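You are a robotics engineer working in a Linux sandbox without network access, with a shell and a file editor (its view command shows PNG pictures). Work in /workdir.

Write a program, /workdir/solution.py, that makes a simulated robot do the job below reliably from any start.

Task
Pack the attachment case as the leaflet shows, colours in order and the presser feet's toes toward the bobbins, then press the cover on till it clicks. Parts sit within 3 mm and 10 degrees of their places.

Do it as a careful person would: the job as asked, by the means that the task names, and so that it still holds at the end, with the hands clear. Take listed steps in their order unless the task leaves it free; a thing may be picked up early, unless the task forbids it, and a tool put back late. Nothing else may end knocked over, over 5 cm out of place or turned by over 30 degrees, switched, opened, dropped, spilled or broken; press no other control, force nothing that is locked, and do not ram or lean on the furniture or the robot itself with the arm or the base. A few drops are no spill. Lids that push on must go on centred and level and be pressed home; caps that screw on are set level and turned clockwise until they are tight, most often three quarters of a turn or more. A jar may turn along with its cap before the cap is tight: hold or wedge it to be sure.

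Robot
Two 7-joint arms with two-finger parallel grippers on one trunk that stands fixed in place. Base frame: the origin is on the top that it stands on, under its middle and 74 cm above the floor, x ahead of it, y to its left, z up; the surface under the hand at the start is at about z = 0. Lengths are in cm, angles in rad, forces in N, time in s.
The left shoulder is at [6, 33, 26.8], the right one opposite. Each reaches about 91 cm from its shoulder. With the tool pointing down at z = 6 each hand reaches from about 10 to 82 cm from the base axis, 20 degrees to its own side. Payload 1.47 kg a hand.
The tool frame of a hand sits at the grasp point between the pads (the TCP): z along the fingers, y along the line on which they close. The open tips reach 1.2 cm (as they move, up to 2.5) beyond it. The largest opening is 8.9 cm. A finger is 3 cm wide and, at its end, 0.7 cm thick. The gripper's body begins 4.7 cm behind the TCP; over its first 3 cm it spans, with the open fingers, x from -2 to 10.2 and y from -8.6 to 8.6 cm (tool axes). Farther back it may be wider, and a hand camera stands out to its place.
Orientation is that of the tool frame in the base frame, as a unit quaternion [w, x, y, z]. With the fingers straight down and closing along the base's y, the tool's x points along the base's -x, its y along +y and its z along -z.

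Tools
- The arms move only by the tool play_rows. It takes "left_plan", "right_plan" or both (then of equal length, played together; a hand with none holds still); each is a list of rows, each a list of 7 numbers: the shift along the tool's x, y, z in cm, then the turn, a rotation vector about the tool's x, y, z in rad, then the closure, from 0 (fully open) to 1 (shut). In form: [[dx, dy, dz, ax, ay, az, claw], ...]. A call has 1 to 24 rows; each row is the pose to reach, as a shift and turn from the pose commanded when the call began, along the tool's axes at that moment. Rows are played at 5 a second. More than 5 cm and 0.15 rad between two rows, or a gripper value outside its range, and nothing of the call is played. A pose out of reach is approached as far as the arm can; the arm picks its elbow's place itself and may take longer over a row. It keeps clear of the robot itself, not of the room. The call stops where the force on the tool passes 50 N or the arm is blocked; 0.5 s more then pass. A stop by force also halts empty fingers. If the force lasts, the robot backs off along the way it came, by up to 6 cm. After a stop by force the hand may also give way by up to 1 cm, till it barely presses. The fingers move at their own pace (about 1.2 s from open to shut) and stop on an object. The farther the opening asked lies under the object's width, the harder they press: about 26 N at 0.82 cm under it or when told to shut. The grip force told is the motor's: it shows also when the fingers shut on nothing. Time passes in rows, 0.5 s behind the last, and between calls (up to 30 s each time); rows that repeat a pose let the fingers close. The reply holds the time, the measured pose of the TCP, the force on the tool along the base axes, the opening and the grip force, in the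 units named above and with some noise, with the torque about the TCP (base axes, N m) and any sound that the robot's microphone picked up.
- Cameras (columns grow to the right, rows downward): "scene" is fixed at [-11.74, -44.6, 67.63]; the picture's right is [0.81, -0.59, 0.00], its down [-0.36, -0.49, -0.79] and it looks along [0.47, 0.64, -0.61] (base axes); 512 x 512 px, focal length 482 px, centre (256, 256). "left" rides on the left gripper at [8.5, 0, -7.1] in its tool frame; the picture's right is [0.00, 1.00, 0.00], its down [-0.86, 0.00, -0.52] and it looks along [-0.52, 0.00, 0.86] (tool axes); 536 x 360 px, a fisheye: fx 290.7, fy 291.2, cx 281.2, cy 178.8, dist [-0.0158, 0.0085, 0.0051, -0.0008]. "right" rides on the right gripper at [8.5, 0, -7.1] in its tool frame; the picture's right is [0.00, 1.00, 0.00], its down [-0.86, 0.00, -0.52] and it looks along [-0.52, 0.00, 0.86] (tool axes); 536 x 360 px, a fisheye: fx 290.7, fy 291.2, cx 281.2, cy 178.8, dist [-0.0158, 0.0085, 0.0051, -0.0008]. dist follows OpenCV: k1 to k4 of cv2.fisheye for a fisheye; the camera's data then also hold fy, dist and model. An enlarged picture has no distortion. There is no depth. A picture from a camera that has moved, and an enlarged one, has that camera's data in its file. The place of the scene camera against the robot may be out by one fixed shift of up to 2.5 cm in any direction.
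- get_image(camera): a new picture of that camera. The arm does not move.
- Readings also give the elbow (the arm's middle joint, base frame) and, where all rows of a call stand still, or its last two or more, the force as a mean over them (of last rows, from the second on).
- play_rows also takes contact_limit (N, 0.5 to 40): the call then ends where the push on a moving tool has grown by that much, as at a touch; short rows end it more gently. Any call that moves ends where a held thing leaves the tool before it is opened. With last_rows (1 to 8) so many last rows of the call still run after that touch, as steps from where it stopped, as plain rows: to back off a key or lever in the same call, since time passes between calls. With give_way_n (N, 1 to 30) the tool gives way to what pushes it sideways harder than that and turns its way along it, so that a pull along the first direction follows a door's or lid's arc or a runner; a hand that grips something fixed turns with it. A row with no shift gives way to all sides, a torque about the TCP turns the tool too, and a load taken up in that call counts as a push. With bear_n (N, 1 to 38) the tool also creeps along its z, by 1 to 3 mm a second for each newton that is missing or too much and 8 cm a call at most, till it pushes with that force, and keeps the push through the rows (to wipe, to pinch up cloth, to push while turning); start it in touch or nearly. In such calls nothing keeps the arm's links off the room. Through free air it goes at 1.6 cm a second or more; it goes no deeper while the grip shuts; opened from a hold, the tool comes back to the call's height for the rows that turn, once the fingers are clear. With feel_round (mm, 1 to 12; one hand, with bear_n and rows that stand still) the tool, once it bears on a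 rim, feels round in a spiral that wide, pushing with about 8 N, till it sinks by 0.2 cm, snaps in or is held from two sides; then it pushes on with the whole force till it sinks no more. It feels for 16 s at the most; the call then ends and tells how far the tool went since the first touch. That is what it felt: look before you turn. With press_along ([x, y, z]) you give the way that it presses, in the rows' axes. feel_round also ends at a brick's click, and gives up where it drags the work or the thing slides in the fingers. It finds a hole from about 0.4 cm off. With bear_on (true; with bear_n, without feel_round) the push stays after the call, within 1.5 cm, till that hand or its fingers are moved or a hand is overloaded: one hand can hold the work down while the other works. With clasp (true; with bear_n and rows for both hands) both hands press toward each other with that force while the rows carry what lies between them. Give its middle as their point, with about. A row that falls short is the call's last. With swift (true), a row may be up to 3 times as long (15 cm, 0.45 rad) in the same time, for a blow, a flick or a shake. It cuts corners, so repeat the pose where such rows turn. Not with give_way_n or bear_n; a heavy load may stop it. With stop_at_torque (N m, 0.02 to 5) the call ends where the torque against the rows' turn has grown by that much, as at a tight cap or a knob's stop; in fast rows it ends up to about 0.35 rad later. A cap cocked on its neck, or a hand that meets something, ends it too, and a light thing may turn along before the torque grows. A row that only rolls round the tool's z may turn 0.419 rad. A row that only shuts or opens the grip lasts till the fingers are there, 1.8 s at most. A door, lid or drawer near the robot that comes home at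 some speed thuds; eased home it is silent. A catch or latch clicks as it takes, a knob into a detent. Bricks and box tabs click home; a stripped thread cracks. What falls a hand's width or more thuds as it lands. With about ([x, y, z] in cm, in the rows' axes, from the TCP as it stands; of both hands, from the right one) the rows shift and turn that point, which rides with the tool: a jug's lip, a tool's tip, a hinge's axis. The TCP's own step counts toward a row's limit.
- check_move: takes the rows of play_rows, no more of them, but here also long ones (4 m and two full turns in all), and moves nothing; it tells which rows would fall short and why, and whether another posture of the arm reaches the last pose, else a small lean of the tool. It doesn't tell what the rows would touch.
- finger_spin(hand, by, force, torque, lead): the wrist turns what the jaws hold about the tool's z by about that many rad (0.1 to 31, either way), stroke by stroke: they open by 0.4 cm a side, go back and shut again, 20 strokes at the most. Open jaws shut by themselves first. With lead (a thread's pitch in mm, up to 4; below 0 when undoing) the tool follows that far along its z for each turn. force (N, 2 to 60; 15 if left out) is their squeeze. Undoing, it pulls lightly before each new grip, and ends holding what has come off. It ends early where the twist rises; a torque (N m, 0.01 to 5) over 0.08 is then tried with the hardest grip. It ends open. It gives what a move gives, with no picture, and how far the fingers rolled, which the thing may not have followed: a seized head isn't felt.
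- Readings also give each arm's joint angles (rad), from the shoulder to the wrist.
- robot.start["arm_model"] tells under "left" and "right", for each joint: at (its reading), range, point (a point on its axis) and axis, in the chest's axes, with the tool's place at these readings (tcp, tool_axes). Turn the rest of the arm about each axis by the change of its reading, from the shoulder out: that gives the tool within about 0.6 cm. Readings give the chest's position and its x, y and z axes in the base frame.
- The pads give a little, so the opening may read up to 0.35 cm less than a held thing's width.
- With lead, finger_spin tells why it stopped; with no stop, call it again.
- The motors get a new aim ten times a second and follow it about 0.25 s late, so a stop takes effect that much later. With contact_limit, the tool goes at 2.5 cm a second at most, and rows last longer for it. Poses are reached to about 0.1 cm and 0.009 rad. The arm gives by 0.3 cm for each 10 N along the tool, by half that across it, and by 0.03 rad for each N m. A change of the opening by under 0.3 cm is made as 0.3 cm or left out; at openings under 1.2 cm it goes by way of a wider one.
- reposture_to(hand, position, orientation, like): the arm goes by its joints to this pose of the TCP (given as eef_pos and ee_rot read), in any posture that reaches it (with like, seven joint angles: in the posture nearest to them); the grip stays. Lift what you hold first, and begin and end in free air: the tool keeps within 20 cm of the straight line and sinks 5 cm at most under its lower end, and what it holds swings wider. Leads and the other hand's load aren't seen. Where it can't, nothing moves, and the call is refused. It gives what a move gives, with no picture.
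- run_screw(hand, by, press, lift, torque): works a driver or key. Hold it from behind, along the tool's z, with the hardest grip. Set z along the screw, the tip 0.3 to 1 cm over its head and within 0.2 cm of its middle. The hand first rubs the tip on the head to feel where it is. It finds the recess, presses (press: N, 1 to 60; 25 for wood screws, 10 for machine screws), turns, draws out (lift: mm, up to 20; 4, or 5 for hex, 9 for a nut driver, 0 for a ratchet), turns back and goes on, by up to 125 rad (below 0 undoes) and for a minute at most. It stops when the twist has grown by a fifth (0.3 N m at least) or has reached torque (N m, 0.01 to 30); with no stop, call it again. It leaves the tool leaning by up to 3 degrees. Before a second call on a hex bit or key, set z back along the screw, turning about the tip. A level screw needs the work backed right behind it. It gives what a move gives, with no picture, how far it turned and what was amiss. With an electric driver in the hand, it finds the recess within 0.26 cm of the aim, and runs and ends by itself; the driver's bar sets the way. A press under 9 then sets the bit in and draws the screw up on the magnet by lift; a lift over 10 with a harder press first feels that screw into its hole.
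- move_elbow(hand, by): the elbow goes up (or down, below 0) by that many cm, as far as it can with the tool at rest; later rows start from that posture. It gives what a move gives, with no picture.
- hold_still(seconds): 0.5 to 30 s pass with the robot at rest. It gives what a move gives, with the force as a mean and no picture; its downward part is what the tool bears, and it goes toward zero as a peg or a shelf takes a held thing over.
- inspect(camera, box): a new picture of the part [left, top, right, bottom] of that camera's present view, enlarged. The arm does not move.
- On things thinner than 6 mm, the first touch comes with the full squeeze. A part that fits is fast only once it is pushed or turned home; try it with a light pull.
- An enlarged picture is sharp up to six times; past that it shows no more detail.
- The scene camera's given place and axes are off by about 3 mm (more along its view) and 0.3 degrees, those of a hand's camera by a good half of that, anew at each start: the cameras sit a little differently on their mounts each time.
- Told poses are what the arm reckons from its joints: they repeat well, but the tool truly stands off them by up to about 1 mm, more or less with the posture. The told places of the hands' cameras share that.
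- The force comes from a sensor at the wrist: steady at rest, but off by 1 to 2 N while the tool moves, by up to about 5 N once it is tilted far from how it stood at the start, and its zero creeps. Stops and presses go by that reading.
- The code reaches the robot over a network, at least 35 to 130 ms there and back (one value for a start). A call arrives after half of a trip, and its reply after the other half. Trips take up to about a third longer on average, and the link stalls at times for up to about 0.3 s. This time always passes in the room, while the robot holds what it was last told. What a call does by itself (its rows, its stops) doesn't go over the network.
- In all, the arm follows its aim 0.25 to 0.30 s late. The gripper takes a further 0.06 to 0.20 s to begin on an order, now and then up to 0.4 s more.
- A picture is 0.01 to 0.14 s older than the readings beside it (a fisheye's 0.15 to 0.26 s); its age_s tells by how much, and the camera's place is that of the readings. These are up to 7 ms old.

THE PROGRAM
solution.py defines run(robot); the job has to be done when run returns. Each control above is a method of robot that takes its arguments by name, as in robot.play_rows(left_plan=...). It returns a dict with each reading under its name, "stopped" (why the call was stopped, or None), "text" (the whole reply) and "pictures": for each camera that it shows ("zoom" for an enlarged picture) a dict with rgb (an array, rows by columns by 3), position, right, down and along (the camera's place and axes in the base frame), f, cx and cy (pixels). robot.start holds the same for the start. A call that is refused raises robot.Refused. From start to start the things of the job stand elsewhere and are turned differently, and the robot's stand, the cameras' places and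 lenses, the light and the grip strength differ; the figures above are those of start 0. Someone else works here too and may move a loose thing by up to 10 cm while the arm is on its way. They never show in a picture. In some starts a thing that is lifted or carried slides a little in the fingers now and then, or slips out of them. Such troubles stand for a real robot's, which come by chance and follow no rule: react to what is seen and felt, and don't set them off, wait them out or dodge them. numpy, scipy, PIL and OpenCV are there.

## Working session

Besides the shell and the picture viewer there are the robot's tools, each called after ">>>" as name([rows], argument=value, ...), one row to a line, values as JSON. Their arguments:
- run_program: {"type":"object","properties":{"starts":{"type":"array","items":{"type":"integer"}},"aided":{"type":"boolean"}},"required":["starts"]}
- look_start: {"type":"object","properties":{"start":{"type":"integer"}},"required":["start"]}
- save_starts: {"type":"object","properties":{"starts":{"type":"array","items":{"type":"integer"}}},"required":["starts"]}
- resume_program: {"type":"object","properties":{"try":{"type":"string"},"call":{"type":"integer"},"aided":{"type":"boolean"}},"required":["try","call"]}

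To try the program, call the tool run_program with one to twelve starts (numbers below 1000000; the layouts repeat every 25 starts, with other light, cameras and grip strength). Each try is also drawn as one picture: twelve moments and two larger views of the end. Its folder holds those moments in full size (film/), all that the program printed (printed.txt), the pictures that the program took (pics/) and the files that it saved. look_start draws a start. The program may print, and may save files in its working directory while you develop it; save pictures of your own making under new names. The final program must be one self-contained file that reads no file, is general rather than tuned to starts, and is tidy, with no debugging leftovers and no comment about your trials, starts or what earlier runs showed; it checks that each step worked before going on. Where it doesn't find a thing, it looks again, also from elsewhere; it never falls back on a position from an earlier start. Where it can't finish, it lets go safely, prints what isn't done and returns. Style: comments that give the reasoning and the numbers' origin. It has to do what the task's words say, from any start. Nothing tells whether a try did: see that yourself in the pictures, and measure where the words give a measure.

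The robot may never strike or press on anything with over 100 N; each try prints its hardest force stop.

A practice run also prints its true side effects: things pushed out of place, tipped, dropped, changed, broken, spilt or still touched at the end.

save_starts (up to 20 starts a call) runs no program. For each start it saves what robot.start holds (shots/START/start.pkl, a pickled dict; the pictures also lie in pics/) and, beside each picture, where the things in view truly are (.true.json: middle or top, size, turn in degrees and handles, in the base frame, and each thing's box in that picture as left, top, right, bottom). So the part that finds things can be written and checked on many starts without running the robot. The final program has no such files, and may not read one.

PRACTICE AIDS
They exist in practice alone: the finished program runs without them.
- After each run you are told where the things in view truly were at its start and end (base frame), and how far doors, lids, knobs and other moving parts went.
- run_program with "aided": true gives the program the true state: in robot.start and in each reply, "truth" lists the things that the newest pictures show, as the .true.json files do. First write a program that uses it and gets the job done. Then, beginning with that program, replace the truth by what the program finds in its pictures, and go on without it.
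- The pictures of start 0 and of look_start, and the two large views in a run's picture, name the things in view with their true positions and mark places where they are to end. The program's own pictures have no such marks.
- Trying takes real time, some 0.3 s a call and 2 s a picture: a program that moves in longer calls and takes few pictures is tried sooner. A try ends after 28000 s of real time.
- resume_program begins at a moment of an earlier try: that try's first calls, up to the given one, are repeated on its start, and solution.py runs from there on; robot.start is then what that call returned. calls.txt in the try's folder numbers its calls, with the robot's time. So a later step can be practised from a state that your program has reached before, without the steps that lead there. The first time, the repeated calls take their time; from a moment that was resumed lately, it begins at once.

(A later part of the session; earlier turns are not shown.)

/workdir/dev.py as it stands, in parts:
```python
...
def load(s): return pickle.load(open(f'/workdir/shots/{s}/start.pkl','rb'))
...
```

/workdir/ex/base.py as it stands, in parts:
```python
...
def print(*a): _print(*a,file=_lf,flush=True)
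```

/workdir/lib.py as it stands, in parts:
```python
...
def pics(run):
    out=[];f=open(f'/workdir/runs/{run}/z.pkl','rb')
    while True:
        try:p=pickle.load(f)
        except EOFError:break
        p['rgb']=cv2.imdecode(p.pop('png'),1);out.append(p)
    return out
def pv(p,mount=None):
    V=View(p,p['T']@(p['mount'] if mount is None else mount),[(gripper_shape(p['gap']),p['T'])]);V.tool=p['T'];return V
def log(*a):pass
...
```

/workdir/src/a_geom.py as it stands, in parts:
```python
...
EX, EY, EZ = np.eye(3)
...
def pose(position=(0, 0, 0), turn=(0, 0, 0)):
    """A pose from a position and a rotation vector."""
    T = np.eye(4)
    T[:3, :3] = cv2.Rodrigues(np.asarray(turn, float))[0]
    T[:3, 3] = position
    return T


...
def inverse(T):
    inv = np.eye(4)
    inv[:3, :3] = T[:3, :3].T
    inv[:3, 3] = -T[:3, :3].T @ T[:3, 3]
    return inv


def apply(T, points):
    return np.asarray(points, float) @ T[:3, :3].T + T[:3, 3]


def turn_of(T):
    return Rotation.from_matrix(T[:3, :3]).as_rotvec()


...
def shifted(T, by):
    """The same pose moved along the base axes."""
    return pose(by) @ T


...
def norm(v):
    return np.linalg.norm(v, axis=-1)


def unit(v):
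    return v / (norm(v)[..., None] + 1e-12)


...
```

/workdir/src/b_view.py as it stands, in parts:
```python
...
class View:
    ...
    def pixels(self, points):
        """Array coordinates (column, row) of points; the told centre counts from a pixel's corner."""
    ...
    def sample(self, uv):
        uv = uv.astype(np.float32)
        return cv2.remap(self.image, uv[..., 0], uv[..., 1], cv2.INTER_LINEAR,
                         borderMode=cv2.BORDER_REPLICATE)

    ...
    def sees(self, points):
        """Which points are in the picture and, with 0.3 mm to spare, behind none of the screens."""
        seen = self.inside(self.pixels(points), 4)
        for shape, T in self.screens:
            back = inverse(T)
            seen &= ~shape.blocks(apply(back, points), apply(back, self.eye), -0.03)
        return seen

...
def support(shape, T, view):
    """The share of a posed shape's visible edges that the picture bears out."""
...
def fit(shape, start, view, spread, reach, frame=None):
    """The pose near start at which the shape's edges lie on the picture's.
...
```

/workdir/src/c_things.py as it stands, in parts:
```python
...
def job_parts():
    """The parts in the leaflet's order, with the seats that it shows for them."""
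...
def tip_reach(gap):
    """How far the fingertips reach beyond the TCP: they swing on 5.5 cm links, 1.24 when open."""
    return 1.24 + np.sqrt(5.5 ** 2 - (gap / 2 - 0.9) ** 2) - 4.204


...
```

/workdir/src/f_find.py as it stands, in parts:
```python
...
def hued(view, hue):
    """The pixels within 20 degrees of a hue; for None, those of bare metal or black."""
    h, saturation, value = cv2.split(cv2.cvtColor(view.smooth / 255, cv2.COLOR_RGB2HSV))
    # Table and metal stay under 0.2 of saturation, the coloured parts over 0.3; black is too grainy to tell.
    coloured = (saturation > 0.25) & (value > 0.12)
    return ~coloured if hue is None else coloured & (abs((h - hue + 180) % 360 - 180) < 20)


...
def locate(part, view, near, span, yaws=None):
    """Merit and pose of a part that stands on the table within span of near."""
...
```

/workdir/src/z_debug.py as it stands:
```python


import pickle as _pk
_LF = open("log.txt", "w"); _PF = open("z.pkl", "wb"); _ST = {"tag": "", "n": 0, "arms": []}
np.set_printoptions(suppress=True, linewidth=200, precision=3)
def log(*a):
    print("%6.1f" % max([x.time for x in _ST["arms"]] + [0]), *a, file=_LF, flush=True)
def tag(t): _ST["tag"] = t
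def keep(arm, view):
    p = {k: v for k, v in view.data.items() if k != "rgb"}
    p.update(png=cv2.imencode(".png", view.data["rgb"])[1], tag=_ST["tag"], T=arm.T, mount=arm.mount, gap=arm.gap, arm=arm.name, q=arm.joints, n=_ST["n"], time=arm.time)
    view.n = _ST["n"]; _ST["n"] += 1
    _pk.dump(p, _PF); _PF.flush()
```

View /workdir/v/a.png

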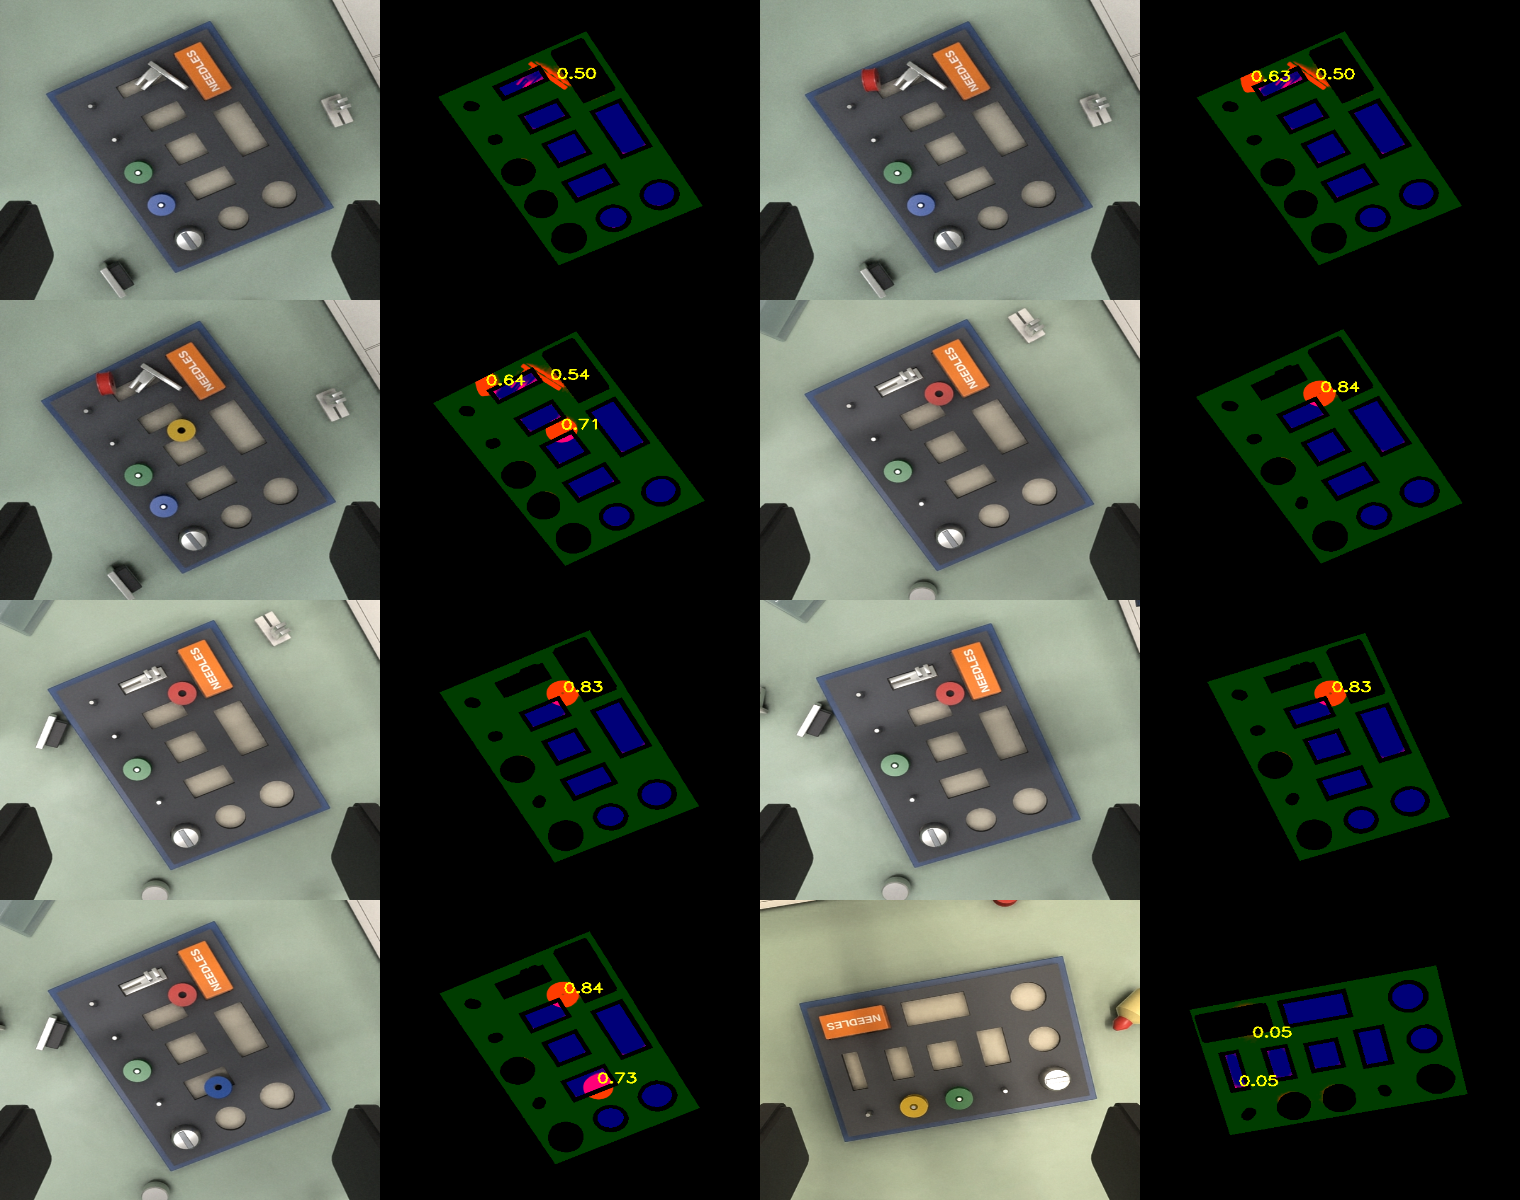

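```bash
cd /workdir; cat > t_held.py <<'E'
from lib import *
import collections
parts={p.name:p for p in job_parts()}
R=collections.defaultdict(list);H=[]
for r in ['015_start%d'%s for s in (1,2,3,4)]+['016_start%d'%s for s in (2,10,13,16,18)]:
    for p in pics(r):
        if isinstance(p['tag'],str) or p['tag'][0] not in('held','after','pick') or p['tag'][1]=='cover':continue
        H.append(p)
        if p['tag'][0]!='held':continue
        part=parts[p['tag'][1]];held=p['tag'][2];V=pv(p);T0=p['T']@held
        frame=p['T']@pose((0,0,tip_reach(p['gap'])))
        spin = 0.1 if part.holds[0][0] is None and part.alike else 0.004
        a=max((fit(part.shape,shifted(T0,frame[:3,0]*dx),V,(0.15,0.08,0.01,0.004,0.006,spin),0.08,frame) for dx in(0,-.12,.12)),key=lambda T:support(part.shape,T,V))
        b=fit(part.shape,a,V,(0.4,0.08,0.4,0.004,0.006,spin),0.05,frame)
        c=fit(part.shape,a,V,(0.4,0.08,0.4,0.004,0.15,spin),0.05,frame)
        d=lambda T:inverse(frame)@T@inverse(T0)@frame
        R[part.name.split()[-1] if 'foot' not in part.name else part.name].append([support(part.shape,a,V),d(a)[0,3],support(part.shape,b,V),d(b)[2,3],support(part.shape,c,V),d(c)[2,3],turn_of(d(c))[1]])
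pickle.dump(H,open('v/held.pkl','wb'))
for k,v in R.items(): v=np.array(v);print(k,len(v),'\n  mean',v.mean(0).round(2),'sd',v.std(0).round(2),'min',v.min(0).round(2),'max',v.max(0).round(2))
def ripple(V,T,n,half):
    pts=np.array([0,0,.75])+n*half+np.linspace(-1.7,1.7,70)[:,None]*EX
    if (T[:3,:3]@n)@unit(V.eye-apply(T,pts[35]))<0.3: return -1
    P=apply(T,pts);s=V.sees(P)
    if s.sum()<30:return -2
    g=np.log(V.sample(V.pixels(P)[None])[0].min(1)+3)
    return abs(g-gaussian_filter1d(g,6))[s].mean()
for p in H:
    if 'pack' in p['tag'][1] and p['tag'][0]!='held':
        V=pv(p);T=p['tag'][2]
        if p['tag'][0]=='pick': T=locate(parts[p['tag'][1]],V,T[:3,3],1.5)[1]
        print(p['tag'][:2],np.round([ripple(V,T,n,h) for n,h in((EZ,.75),(EY,1.1),(-EY,1.1))],3))
F=[p for p in pickle.load(open('v/fall.pkl','rb')) if p['tag'][0]=='fallen']
for i in (11,12,18,19,31):
    p=F[i];V=pv(p);part=parts['purple needle pack'];part.hue=295;T=locate(part,V,np.array(p['tag'][1]['truth']['centre']),1.5)[1];print(i,ripple(V,T,EZ,.75))
for p in pics('015_start3')+pics('016_start18'):
    if not isinstance(p['tag'],str) and p['tag'][0]=='speck':
        for k in('orange needle pack','purple needle pack'):
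            V=pv(p)
            if hued(V,parts[k].hue).mean()>0.04:
                s,T=locate(parts[k],V,p['tag'][1],2)
                if s>.5:print('far',k,round(s,2),norm(V.eye-T[:3,3]).round(),ripple(V,T,EZ,.75))
E
python t_held.py
```

```text
bobbin 22 
  mean [ 0.84  0.01  0.85  0.    0.86  0.03 -0.01] sd [0.05 0.04 0.04 0.04 0.04 0.07 0.01] min [ 0.75 -0.06  0.75 -0.07  0.76 -0.08 -0.03] max [0.91 0.12 0.91 0.1  0.91 0.17 0.  ]
zip foot 4 
  mean [ 0.72 -0.02  0.73  0.01  0.73  0.02  0.01] sd [0.01 0.02 0.   0.03 0.01 0.03 0.01] min [ 0.71 -0.03  0.72 -0.02  0.72 -0.   -0.  ] max [0.73 0.01 0.73 0.06 0.73 0.07 0.01]
gliding foot 3 
  mean [ 0.86  0.02  0.87 -0.04  0.87 -0.05 -0.  ] sd [0.01 0.01 0.01 0.   0.01 0.   0.  ] min [ 0.84  0.01  0.86 -0.05  0.86 -0.06 -0.01] max [ 0.88  0.03  0.89 -0.04  0.89 -0.05  0.  ]
hemming foot 2 
  mean [0.75 0.03 0.83 0.07 0.84 0.09 0.  ] sd [0.12 0.07 0.04 0.09 0.04 0.11 0.01] min [ 0.63 -0.04  0.79 -0.02  0.8  -0.02 -0.  ] max [0.87 0.09 0.87 0.16 0.87 0.2  0.01]
case 9 
  mean [0.86 0.   0.86 0.01 0.86 0.01 0.  ] sd [0.04 0.02 0.04 0.02 0.04 0.02 0.  ] min [ 0.77 -0.03  0.79 -0.    0.8  -0.   -0.01] max [0.91 0.04 0.92 0.05 0.92 0.05 0.  ]
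pack 12 
  mean [ 0.83 -0.03  0.87  0.02  0.87  0.01  0.01] sd [0.1  0.05 0.04 0.06 0.04 0.05 0.01] min [ 0.52 -0.09  0.79 -0.02  0.78 -0.02 -0.  ] max [0.95 0.04 0.96 0.2  0.96 0.16 0.04]
bottle 2 
  mean [ 0.79 -0.02  0.83  0.05  0.83  0.05  0.  ] sd [0.03 0.01 0.   0.03 0.   0.03 0.  ] min [ 0.76 -0.03  0.83  0.02  0.83  0.02 -0.  ] max [ 0.82 -0.    0.83  0.07  0.84  0.08  0.  ]
guide 4 
  mean [ 0.81 -0.03  0.79 -0.    0.79 -0.   -0.01] sd [0.02 0.01 0.04 0.03 0.05 0.04 0.01] min [ 0.77 -0.05  0.72 -0.05  0.71 -0.07 -0.03] max [ 0.82 -0.02  0.83  0.04  0.84  0.04 -0.  ]
('pick', 'orange needle pack') [ 0.499 -1.     0.052]
('after', 'orange needle pack') [ 0.492 -1.     0.075]
('pick', 'purple needle pack') [ 0.446 -1.    -1.   ]
('after', 'purple needle pack') [ 0.44 -1.   -1.  ]
('pick', 'orange needle pack') [ 0.168 -1.    -1.   ]
('after', 'orange needle pack') [ 0.425 -1.    -1.   ]
('pick', 'purple needle pack') [ 0.419 -1.    -1.   ]
('after', 'purple needle pack') [ 0.336 -1.    -1.   ]
('pick', 'purple needle pack') [ 0.383 -1.    -1.   ]
('after', 'purple needle pack') [ 0.479 -1.    -1.   ]
('pick', 'orange needle pack') [ 0.324 -1.    -1.   ]
('pick', 'orange needle pack') [ 0.494 -1.    -1.   ]
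('after', 'orange needle pack') [ 0.45 -1.   -1.  ]
('pick', 'purple needle pack') [ 0.444 -1.    -1.   ]
('pick', 'purple needle pack') [ 0.4 -1.  -1. ]
('after', 'purple needle pack') [ 0.317 -1.    -1.   ]
('pick', 'orange needle pack') [ 0.407 -1.    -1.   ]
('after', 'orange needle pack') [ 0.37 -1.   -1.  ]
('pick', 'purple needle pack') [ 0.484 -1.    -1.   ]
('pick', 'orange needle pack') [ 0.474 -1.    -1.   ]
('after', 'orange needle pack') [ 0.45 -1.   -1.  ]
('pick', 'purple needle pack') [ 0.43 -1.   -1.  ]
11 0.012665742
12 0.018668154
18 0.2956045
19 0.5249415
31 0.0064310892
far orange needle pack 0.83 53.0 0.49182543
far purple needle pack 0.8 56.0 0.5003312
far purple needle pack 0.76 55.0 0.420074
far orange needle pack 0.84 48.0 0.45402193
```

```bash
cd /workdir && ls && wc -l src/* && cat build.py && cat src/a_geom.py src/b_view.py
```

```text
build.py
dev.py
ex
kin_test.py
lib.py
m_case.py
m_case2.py
m_parts.py
m_parts2.py
maps.py
meas.py
meas2.py
mont.py
pics
runs
shots
solution.py
src
start0
t_blob.py
t_cal.py
t_cal2.py
t_cls.py
t_fall.py
t_fing.py
t_hand.py
t_held.py
t_leaf.py
t_odd.py
t_off.py
t_tumble.py
tmp.py
v
  245 src/a_geom.py
  159 src/b_view.py
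  191 src/c_things.py
  154 src/d_arm.py
  176 src/e_room.py
  169 src/f_find.py
  166 src/g_scout.py
  141 src/h_plan.py
  220 src/i_job.py
   13 src/z_debug.py
 1634 total
import glob,sys
mode=sys.argv[1] if len(sys.argv)>1 else 'debug'
files=sorted(glob.glob('/workdir/src/[a-y]_*.py'))
if mode=='final':
    out=''.join(l for f in files for l in open(f) if not l.rstrip().endswith('# DBG'))
else:
    out=''.join(open(f).read() for f in files+['/workdir/src/z_debug.py']+sys.argv[2:])
compile(out,'solution.py','exec')
open('/workdir/solution.py','w').write(out);print(mode,out.count('\n'),'lines')
from collections import namedtuple
from functools import cached_property, lru_cache

import cv2
import numpy as np
from scipy.ndimage import gaussian_filter1d, maximum_filter1d
from scipy.optimize import least_squares
from scipy.spatial.transform import Rotation

PI = np.pi
EX, EY, EZ = np.eye(3)


# ----------------------------------------------------------------------------
# Poses: 4 x 4 matrices, lengths in cm
# ----------------------------------------------------------------------------

def pose(position=(0, 0, 0), turn=(0, 0, 0)):
    """A pose from a position and a rotation vector."""
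    T = np.eye(4)
    T[:3, :3] = cv2.Rodrigues(np.asarray(turn, float))[0]
    T[:3, 3] = position
    return T


def upright(x, y, z, yaw=0.0):
    return pose((x, y, z), (0, 0, yaw))


def inverse(T):
    inv = np.eye(4)
    inv[:3, :3] = T[:3, :3].T
    inv[:3, 3] = -T[:3, :3].T @ T[:3, 3]
    return inv


def apply(T, points):
    return np.asarray(points, float) @ T[:3, :3].T + T[:3, 3]


def turn_of(T):
    return Rotation.from_matrix(T[:3, :3]).as_rotvec()


def yaw_of(T):
    return np.arctan2(T[1, 0] - T[0, 1], T[0, 0] + T[1, 1])


def lean_of(T):
    return np.arccos(np.clip(T[2, 2], -1, 1))


def shifted(T, by):
    """The same pose moved along the base axes."""
    return pose(by) @ T


def between(a, b, cm, rad=0.13):
    """Even steps from pose a (left out) to pose b; play_rows takes 0.15 rad a row at most."""
    shift, turn = b[:3, 3] - a[:3, 3], turn_of(inverse(a) @ b)
    n = int(max(norm(shift) / cm, norm(turn) / rad)) + 1
    return [shifted(a @ pose(turn=turn * k / n), shift * k / n) for k in range(1, n + 1)]


def wrap(angle):
    return (angle + PI) % (2 * PI) - PI


def norm(v):
    return np.linalg.norm(v, axis=-1)


def unit(v):
    return v / (norm(v)[..., None] + 1e-12)


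# ----------------------------------------------------------------------------
# Shapes: sampled edges for the camera, simple solids for hiding and clearance
# ----------------------------------------------------------------------------

# Weights of an edge as an outline and as a crease. A rounded crease is only a soft
# band with a wandering highlight; an inner corner can never be an outline.
SHARP, SOFT, OUTLINE, INNER = (1, 1), (1, 0.15), (1, 0), (0, 1)


class Shape:
    """A thing's edges and solids in its own frame (origin under its middle).

    Each edge sample holds its point, its direction, the normals of the two
    faces that meet there, the radius it is rounded with, and two weights:
    for when it shows as an outline (one face in view) and as a crease (both).
    """

    def __init__(self, step):
        self.step = step
        self.edges = np.zeros((0, 15))
        self.solids = []

    def _add(self, point, along, face_a, face_b, radius, shows):
        n = len(point)
        columns = [np.broadcast_to(v, (n, 3)) for v in (point, along, face_a, face_b)]
        self.edges = np.vstack([self.edges, np.hstack(columns + [np.tile([radius, *shows], (n, 1))])])

    def line(self, a, b, face_a, face_b, radius=0.0, shows=SOFT):
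        a, b = np.array(a, float), np.array(b, float)
        length = norm(b - a)
        # The ends are left out: corners are blunt and confuse the edge search.
        trim = min(radius + 0.4 * self.step, length / 2) / length
        t = np.linspace(trim, 1 - trim, max(2, round(length / self.step)))
        axis = a + t[:, None] * (b - a) - radius * (np.array(face_a) + face_b)
        self._add(axis, (b - a) / length, face_a, face_b, radius, shows)

    def rim(self, x, y, w, l, z, face, radius=0.0, hole=False, shows=SOFT):
        """The four level edges of a rectangle whose level face looks along face."""
        for out, side, a, b in ((EX, EY, w, l), (EY, EX, l, w)):
            for sign in (-1, 1):
                middle = np.array([x, y, z]) + sign * out * a / 2
                wall = -sign * out if hole else sign * out
                self.line(middle - side * b / 2, middle + side * b / 2, wall, face, radius, shows)

    def posts(self, x, y, w, l, z0, z1, radius=0.0):
        for i in (-1, 1):
            for j in (-1, 1):
                corner = (x + i * w / 2, y + j * l / 2)
                self.line((*corner, z0), (*corner, z1), i * EX, j * EY, radius)

    def block(self, x, y, w, l, z0, z1, radius=0.0):
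        """A box; one that starts above z = 0 stands on another and has no lower rim."""
        self.rim(x, y, w, l, z1, EZ, radius)
        if z0 == 0:
            self.rim(x, y, w, l, z0, -EZ, radius)
        self.posts(x, y, w, l, z0, z1, radius)
        self.box(x, y, w, l, z0, z1)

    def ring(self, x, y, r, z, face_a, face_b, shows=SHARP):
        """A level circle; its faces are given as (outward, upward)."""
        n = max(10, round(2 * PI * r / self.step))
        angle = np.arange(n) * 2 * PI / n
        out = np.stack([np.cos(angle), np.sin(angle), 0 * angle], 1)
        faces = [unit(out * f[0] + EZ * f[1]) for f in (face_a, face_b)]
        self._add(out * r + (x, y, z), np.cross(EZ, out), *faces, 0.0, shows)

    def cone(self, x, y, r0, r1, z0, z1):
        self.solids.append(("cone", x, y, r0, r1, z0, z1))

    def box(self, x, y, w, l, z0, z1):
        self.solids.append(("box", x, y, w / 2, l / 2, z0, z1))

    def lathe(self, *profile):
        """A turned body from (radius, height, weights of that ring), bottom to top."""
        pairs = list(zip(profile, profile[1:]))
        faces = [(0, -1)] + [(b[1] - a[1], a[0] - b[0]) for a, b in pairs] + [(0, 1)]
        for i, (r, z, shows) in enumerate(profile):
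            self.ring(0, 0, r, z, faces[i], faces[i + 1], shows)
        for a, b in pairs:
            self.cone(0, 0, a[0], b[0], a[1], b[1])

    def corners(self):
        """For each solid, points whose convex hull it is."""
        square = np.array([(-1, -1), (-1, 1), (1, 1), (1, -1)])
        circle = np.array([(np.cos(a), np.sin(a)) for a in np.arange(16) * PI / 8])
        for kind, x, y, a, b, z0, z1 in self.solids:
            ends = (square * (a, b),) * 2 if kind == "box" else (circle * a, circle * b)
            yield np.vstack([np.c_[end + (x, y), np.full(len(end), z)] for end, z in zip(ends, (z0, z1))])

    @cached_property
    def bounds(self):
        points = np.vstack(list(self.corners()))
        return points.min(0), points.max(0)

    def skin(self, step):
        """Points about step apart on the solids' surfaces."""
        points = []
        for kind, x, y, a, b, z0, z1 in self.solids:
            spread = [np.linspace(-1, 1, int(size / step) + 2) for size in (2 * a, 2 * b, z1 - z0)]
            if kind == "box":
                grid = np.stack(np.meshgrid(*spread), -1).reshape(-1, 3)
                grid = grid[abs(grid).max(1) > 0.999] * (a, b, 1)
            else:
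                angle, t = (v.ravel() for v in np.meshgrid(np.arange(0, 2 * PI, step / max(a, b)), spread[2]))
                r = a + (b - a) * (t + 1) / 2
                grid = np.c_[r * np.cos(angle), r * np.sin(angle), t]
            points.append(grid * (1, 1, (z1 - z0) / 2) + (x, y, (z0 + z1) / 2))
        return np.vstack(points)

    def distance(self, points):
        """Distance of points from the solids, below 0 inside."""
        best = np.full(points.shape[:-1], np.inf)
        for kind, x, y, a, b, z0, z1 in self.solids:
            dx, dy, z = points[..., 0] - x, points[..., 1] - y, points[..., 2]
            gaps = [abs(z - (z0 + z1) / 2) - (z1 - z0) / 2]
            if kind == "box":
                gaps += [abs(dx) - a, abs(dy) - b]
            else:
                gaps.append(np.hypot(dx, dy) - a - (b - a) * np.clip((z - z0) / (z1 - z0), 0, 1))
            outside = np.sqrt(sum(np.maximum(g, 0) ** 2 for g in gaps))
            best = np.minimum(best, outside + np.minimum(np.maximum.reduce(gaps), 0))
        return best

    def outline(self, eye):
        """Points, directions and weights of all edges as seen from eye; hidden ones weigh 0."""
        point, along, face_a, face_b = (self.edges[:, i:i + 3] for i in (0, 3, 6, 9))
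        radius, as_outline, as_crease = self.edges[:, 12:].T
        sight = unit(eye - point)
        front_a, front_b = (face_a * sight).sum(1) > 0, (face_b * sight).sum(1) > 0
        crease = front_a & front_b
        # A rounded outline lies where the sight grazes it.
        graze = unit(np.cross(along, sight))
        graze *= np.sign((graze * (face_a + face_b)).sum(1))[:, None]
        point = point + radius[:, None] * np.where(crease[:, None], unit(face_a + face_b), graze)
        weight = crease * as_crease + (front_a ^ front_b) * as_outline
        # The solids have sharp corners, so sight lines start from just outside them.
        start = point + 0.6 * radius[:, None] * (face_a + face_b)
        for flank, way, shows in self._flanks(eye):
            point, start, along = np.vstack([point, flank]), np.vstack([start, flank]), np.vstack([along, way])
            weight = np.append(weight, np.full(len(flank), shows))
        return point, along, weight * ~self.blocks(start, eye, 0.012)

    def _flanks(self, eye):
        """The two straight outlines of each cone: where the sight is tangent to it."""
        for kind, x, y, r0, r1, z0, z1 in self.solids:
            if kind == "cone":
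                t = np.linspace(0.1, 0.9, max(2, round((z1 - z0) / self.step)))[:, None]
                cosine = (r0 + (r1 - r0) * (eye[2] - z0) / (z1 - z0)) / (np.hypot(eye[0] - x, eye[1] - y) + 1e-9)
                for side in (-1, 1):
                    angle = np.arctan2(eye[1] - y, eye[0] - x) + side * np.arccos(np.clip(cosine, -1, 1))
                    out = np.array([np.cos(angle), np.sin(angle), 0])
                    a, b = out * r0 + (x, y, z0), out * r1 + (x, y, z1)
                    yield a + t * (b - a), np.tile(unit(b - a), (len(t), 1)), float(abs(cosine) < 0.9)

    def blocks(self, points, eye, depth):
        """Whether the sight from each point to the eye runs deeper than depth through a solid."""
        ray = eye - points + 1e-9
        hit = np.zeros(len(points), bool)
        for kind, x, y, a, b, z0, z1 in self.solids:
            half = np.array([*((a, b) if kind == "box" else [max(a, b)] * 2), (z1 - z0) / 2]) - depth
            ends = (np.array([-half, half])[:, None] + (x, y, (z0 + z1) / 2) - points) / ray
            enter, leave = np.maximum(ends.min(0).max(1), 0), np.minimum(ends.max(0).min(1), 1)
            through = enter < leave
            if kind == "cone":
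                p = points[:, None] + ray[:, None] * np.linspace(enter, leave, 9).T[..., None]
                radius = a + (b - a) * (p[..., 2] - z0) / (z1 - z0)
                through &= (np.hypot(p[..., 0] - x, p[..., 1] - y) < radius - depth).any(1)
            hit |= through
        return hit


# ----------------------------------------------------------------------------
# Pictures, and fitting a shape's edges to them
# ----------------------------------------------------------------------------

class View:
    """A picture, its camera's pose, and the (shape, pose) pairs known to stand in the way."""

    def __init__(self, picture, camera, screens=()):
        self.data = picture
        self.image = picture["rgb"].astype(np.float32)
        self.smooth = cv2.GaussianBlur(self.image, (0, 0), 1.0)
        self.camera = camera
        self.screens = list(screens)
        self._lines = {}

    @property
    def eye(self):
        return self.camera[:3, 3]

    def pixels(self, points):
        """Array coordinates (column, row) of points; the told centre counts from a pixel's corner."""
        c = (np.asarray(points, float) - self.eye) @ self.camera[:3, :3]
        if self.data.get("model") == "fisheye":
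            r = np.hypot(c[..., 0], c[..., 1]) + 1e-9
            angle = np.minimum(np.arctan2(r, c[..., 2]), 1.5)
            scale = angle * np.polyval([*self.data["dist"][::-1], 1], angle ** 2) / r
        else:
            scale = 1 / np.maximum(c[..., 2], 1e-3)
        focal = (self.data["f"], self.data.get("fy", self.data["f"]))
        return c[..., :2] * scale[..., None] * focal + (self.data["cx"] - 0.5, self.data["cy"] - 0.5)

    def inside(self, uv, border=0):
        rows, columns = self.image.shape[:2]
        return ((uv >= border) & (uv <= (columns - 1 - border, rows - 1 - border))).all(-1)

    def sample(self, uv):
        uv = uv.astype(np.float32)
        return cv2.remap(self.image, uv[..., 0], uv[..., 1], cv2.INTER_LINEAR,
                         borderMode=cv2.BORDER_REPLICATE)

    def scale_at(self, point):
        """Pixels per cm at a point."""
        return self.data["f"] / norm(point - self.eye)

    def sees(self, points):
        """Which points are in the picture and, with 0.3 mm to spare, behind none of the screens."""
        seen = self.inside(self.pixels(points), 4)
        for shape, T in self.screens:
            back = inverse(T)
            seen &= ~shape.blocks(apply(back, points), apply(back, self.eye), -0.03)
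        return seen

    def edges_of(self, shape, T):
        """A posed shape's visible edges: points, pixels, normals in the picture, weights."""
        point, along, weight = shape.outline(apply(inverse(T), self.eye))
        point, along, weight = apply(T, point[weight > 0]), along[weight > 0] @ T[:3, :3].T, weight[weight > 0]
        seen = self.sees(point)
        point, along, uv = point[seen], along[seen], self.pixels(point[seen])
        run = self.pixels(point + 0.01 * along) - uv
        # An edge that is seen end-on is short in the picture, and counts as little.
        length = np.minimum(norm(run) / (0.01 * self.scale_at(point)), 1)
        return point, uv, unit(run)[:, ::-1] * (1, -1), weight[seen] * length

    def nearest_edges(self, uv, normal, reach):
        """Offset (px) along each normal to the likeliest edge, and its strength from 0 to 1."""
        t = np.arange(-int(2.5 * reach + 4), int(2.5 * reach + 4) + 1)
        lines = uv[:, None] + normal[:, None] * t[:, None]
        along = (normal[:, ::-1] * (-1, 1))[:, None]
        # Three parallel lines, 2 px apart, average the grain out.
        profile = sum(self.sample(lines + k * along) for k in (-2, 0, 2)) / 3
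        slope = norm(gaussian_filter1d(profile, 1.0, axis=1, order=1))
        peak = (slope[:, 1:-1] >= slope[:, :-2]) & (slope[:, 1:-1] > slope[:, 2:])
        merit = peak * (edge_strength(slope) * slope ** 0.3)[:, 1:-1] * np.exp(-t[1:-1] ** 2 / (2 * reach ** 2))
        row, i = np.arange(len(uv)), merit.argmax(1) + 1
        left, top, right = slope[row, i - 1], slope[row, i], slope[row, i + 1]
        offset = t[i] + np.clip(0.5 * (left - right) / np.minimum(left - 2 * top + right, -1e-6), -1, 1)
        return offset, edge_strength(top) * (merit.max(1) > 0)

    def line_field(self, blur):
        """Per pixel, the nearby edges' strength times exp(2i * their normal's angle).

        Doubling the angle makes light-to-dark equal dark-to-light (bare metal shows
        both), and lets clutter of all directions cancel.
        """
        blur = round(max(blur, 1.0), 1)
        if blur not in self._lines:
            gx, gy = (cv2.Sobel(self.smooth, cv2.CV_32F, i, 1 - i, scale=1 / 8) for i in (1, 0))
            doubled = ((gx + 1j * gy) ** 2).sum(2)
            slope = np.sqrt(abs(doubled))
            crest = slope / (cv2.dilate(slope, np.ones((3, 3))) + 1e-6)
            field = doubled / (abs(doubled) + 1e-6) * edge_strength(slope) * crest ** 4
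            real, imag = (cv2.GaussianBlur(part.astype(np.float32), (0, 0), blur) for part in (field.real, field.imag))
            self._lines[blur] = (real + 1j * imag) * blur
        return self._lines[blur]


def edge_strength(slope):
    """Grain makes slopes of about 1 grey level a pixel, true edges 4 and more."""
    return slope ** 2 / (slope ** 2 + 3.0 ** 2)


def support(shape, T, view):
    """The share of a posed shape's visible edges that the picture bears out."""
    point, uv, normal, weight = view.edges_of(shape, T)
    if weight.sum() < 5:
        return 0.0
    # The shapes are true to about 0.15 mm, the edge finder to a pixel.
    slack = np.hypot(1.0, 0.015 * view.scale_at(T[:3, 3]))
    offset, strength = view.nearest_edges(uv, normal, slack)
    return (weight * strength * np.exp(-(offset / slack) ** 2 / 2)).sum() / weight.sum()


def fit(shape, start, view, spread, reach, frame=None):
    """The pose near start at which the shape's edges lie on the picture's.

    spread: how far (cm, rad) it may be off along and about the axes of frame.
    reach: how far (cm) edges are sought at first; this narrows to a pixel or two.
    """
    frame = start if frame is None else frame
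    local, scale = inverse(frame) @ start, view.scale_at(start[:3, 3])
    x, stiffness = np.zeros(6), 1 / np.array(spread, float) ** 2
    last = np.hypot(1.0, 0.012 * scale)
    for pixels in [*np.geomspace(max(reach * scale, last), last, 7), last]:
        point, uv, normal, weight = view.edges_of(shape, frame @ pose(x[:3], x[3:]) @ local)
        if len(point) < 6:
            break
        offset, strength = view.nearest_edges(uv, normal, pixels)
        # Neighbouring samples err together, so each counts as no better than the reach.
        weight = weight * strength / (1 + (offset / (0.6 * pixels)) ** 2) / pixels ** 2
        axes = frame[:3, :3].T
        lever = point - apply(frame, x[:3])
        moves = [*axes, *(np.cross(axis, lever) for axis in axes)]
        J = np.stack([((view.pixels(point + 1e-4 * m) - uv) * normal).sum(1) / 1e-4 for m in moves], 1)
        x += np.linalg.solve(J.T @ (weight[:, None] * J) + np.diag(stiffness), J.T @ (weight * offset) - stiffness * x)
    return frame @ pose(x[:3], x[3:]) @ local


def scan(shape, poses, view, span, step, directions=(EX, EY)):
    """Each pose slid by up to span along the directions to where it suits the picture best.

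    Returns (score, pose) pairs, the best first. Over such short slides the
    outline keeps its look, so it is only shifted in the picture.
    """
    field = view.line_field(0.7 * step * view.scale_at(poses[0][:3, 3]))
    steps = np.arange(-round(span / step), round(span / step) + 1) * step
    slides = np.stack(np.meshgrid(*[steps] * len(directions)), -1).reshape(-1, len(directions)) @ directions
    found = []
    for T in poses:
        point, uv, normal, weight = view.edges_of(shape, T)
        if weight.sum() < 5:
            continue
        middle = point.mean(0)
        at = np.rint(uv + (view.pixels(middle + slides) - view.pixels(middle))[:, None]).astype(int)
        lines = field[np.clip(at[..., 1], 0, field.shape[0] - 1), np.clip(at[..., 0], 0, field.shape[1] - 1)]
        score = (lines @ (weight * (normal[:, 0] - 1j * normal[:, 1]) ** 2)).real / weight.sum()
        found.append((score.max(), shifted(T, slides[score.argmax()])))
    return sorted(found, key=lambda pair: -pair[0])
```

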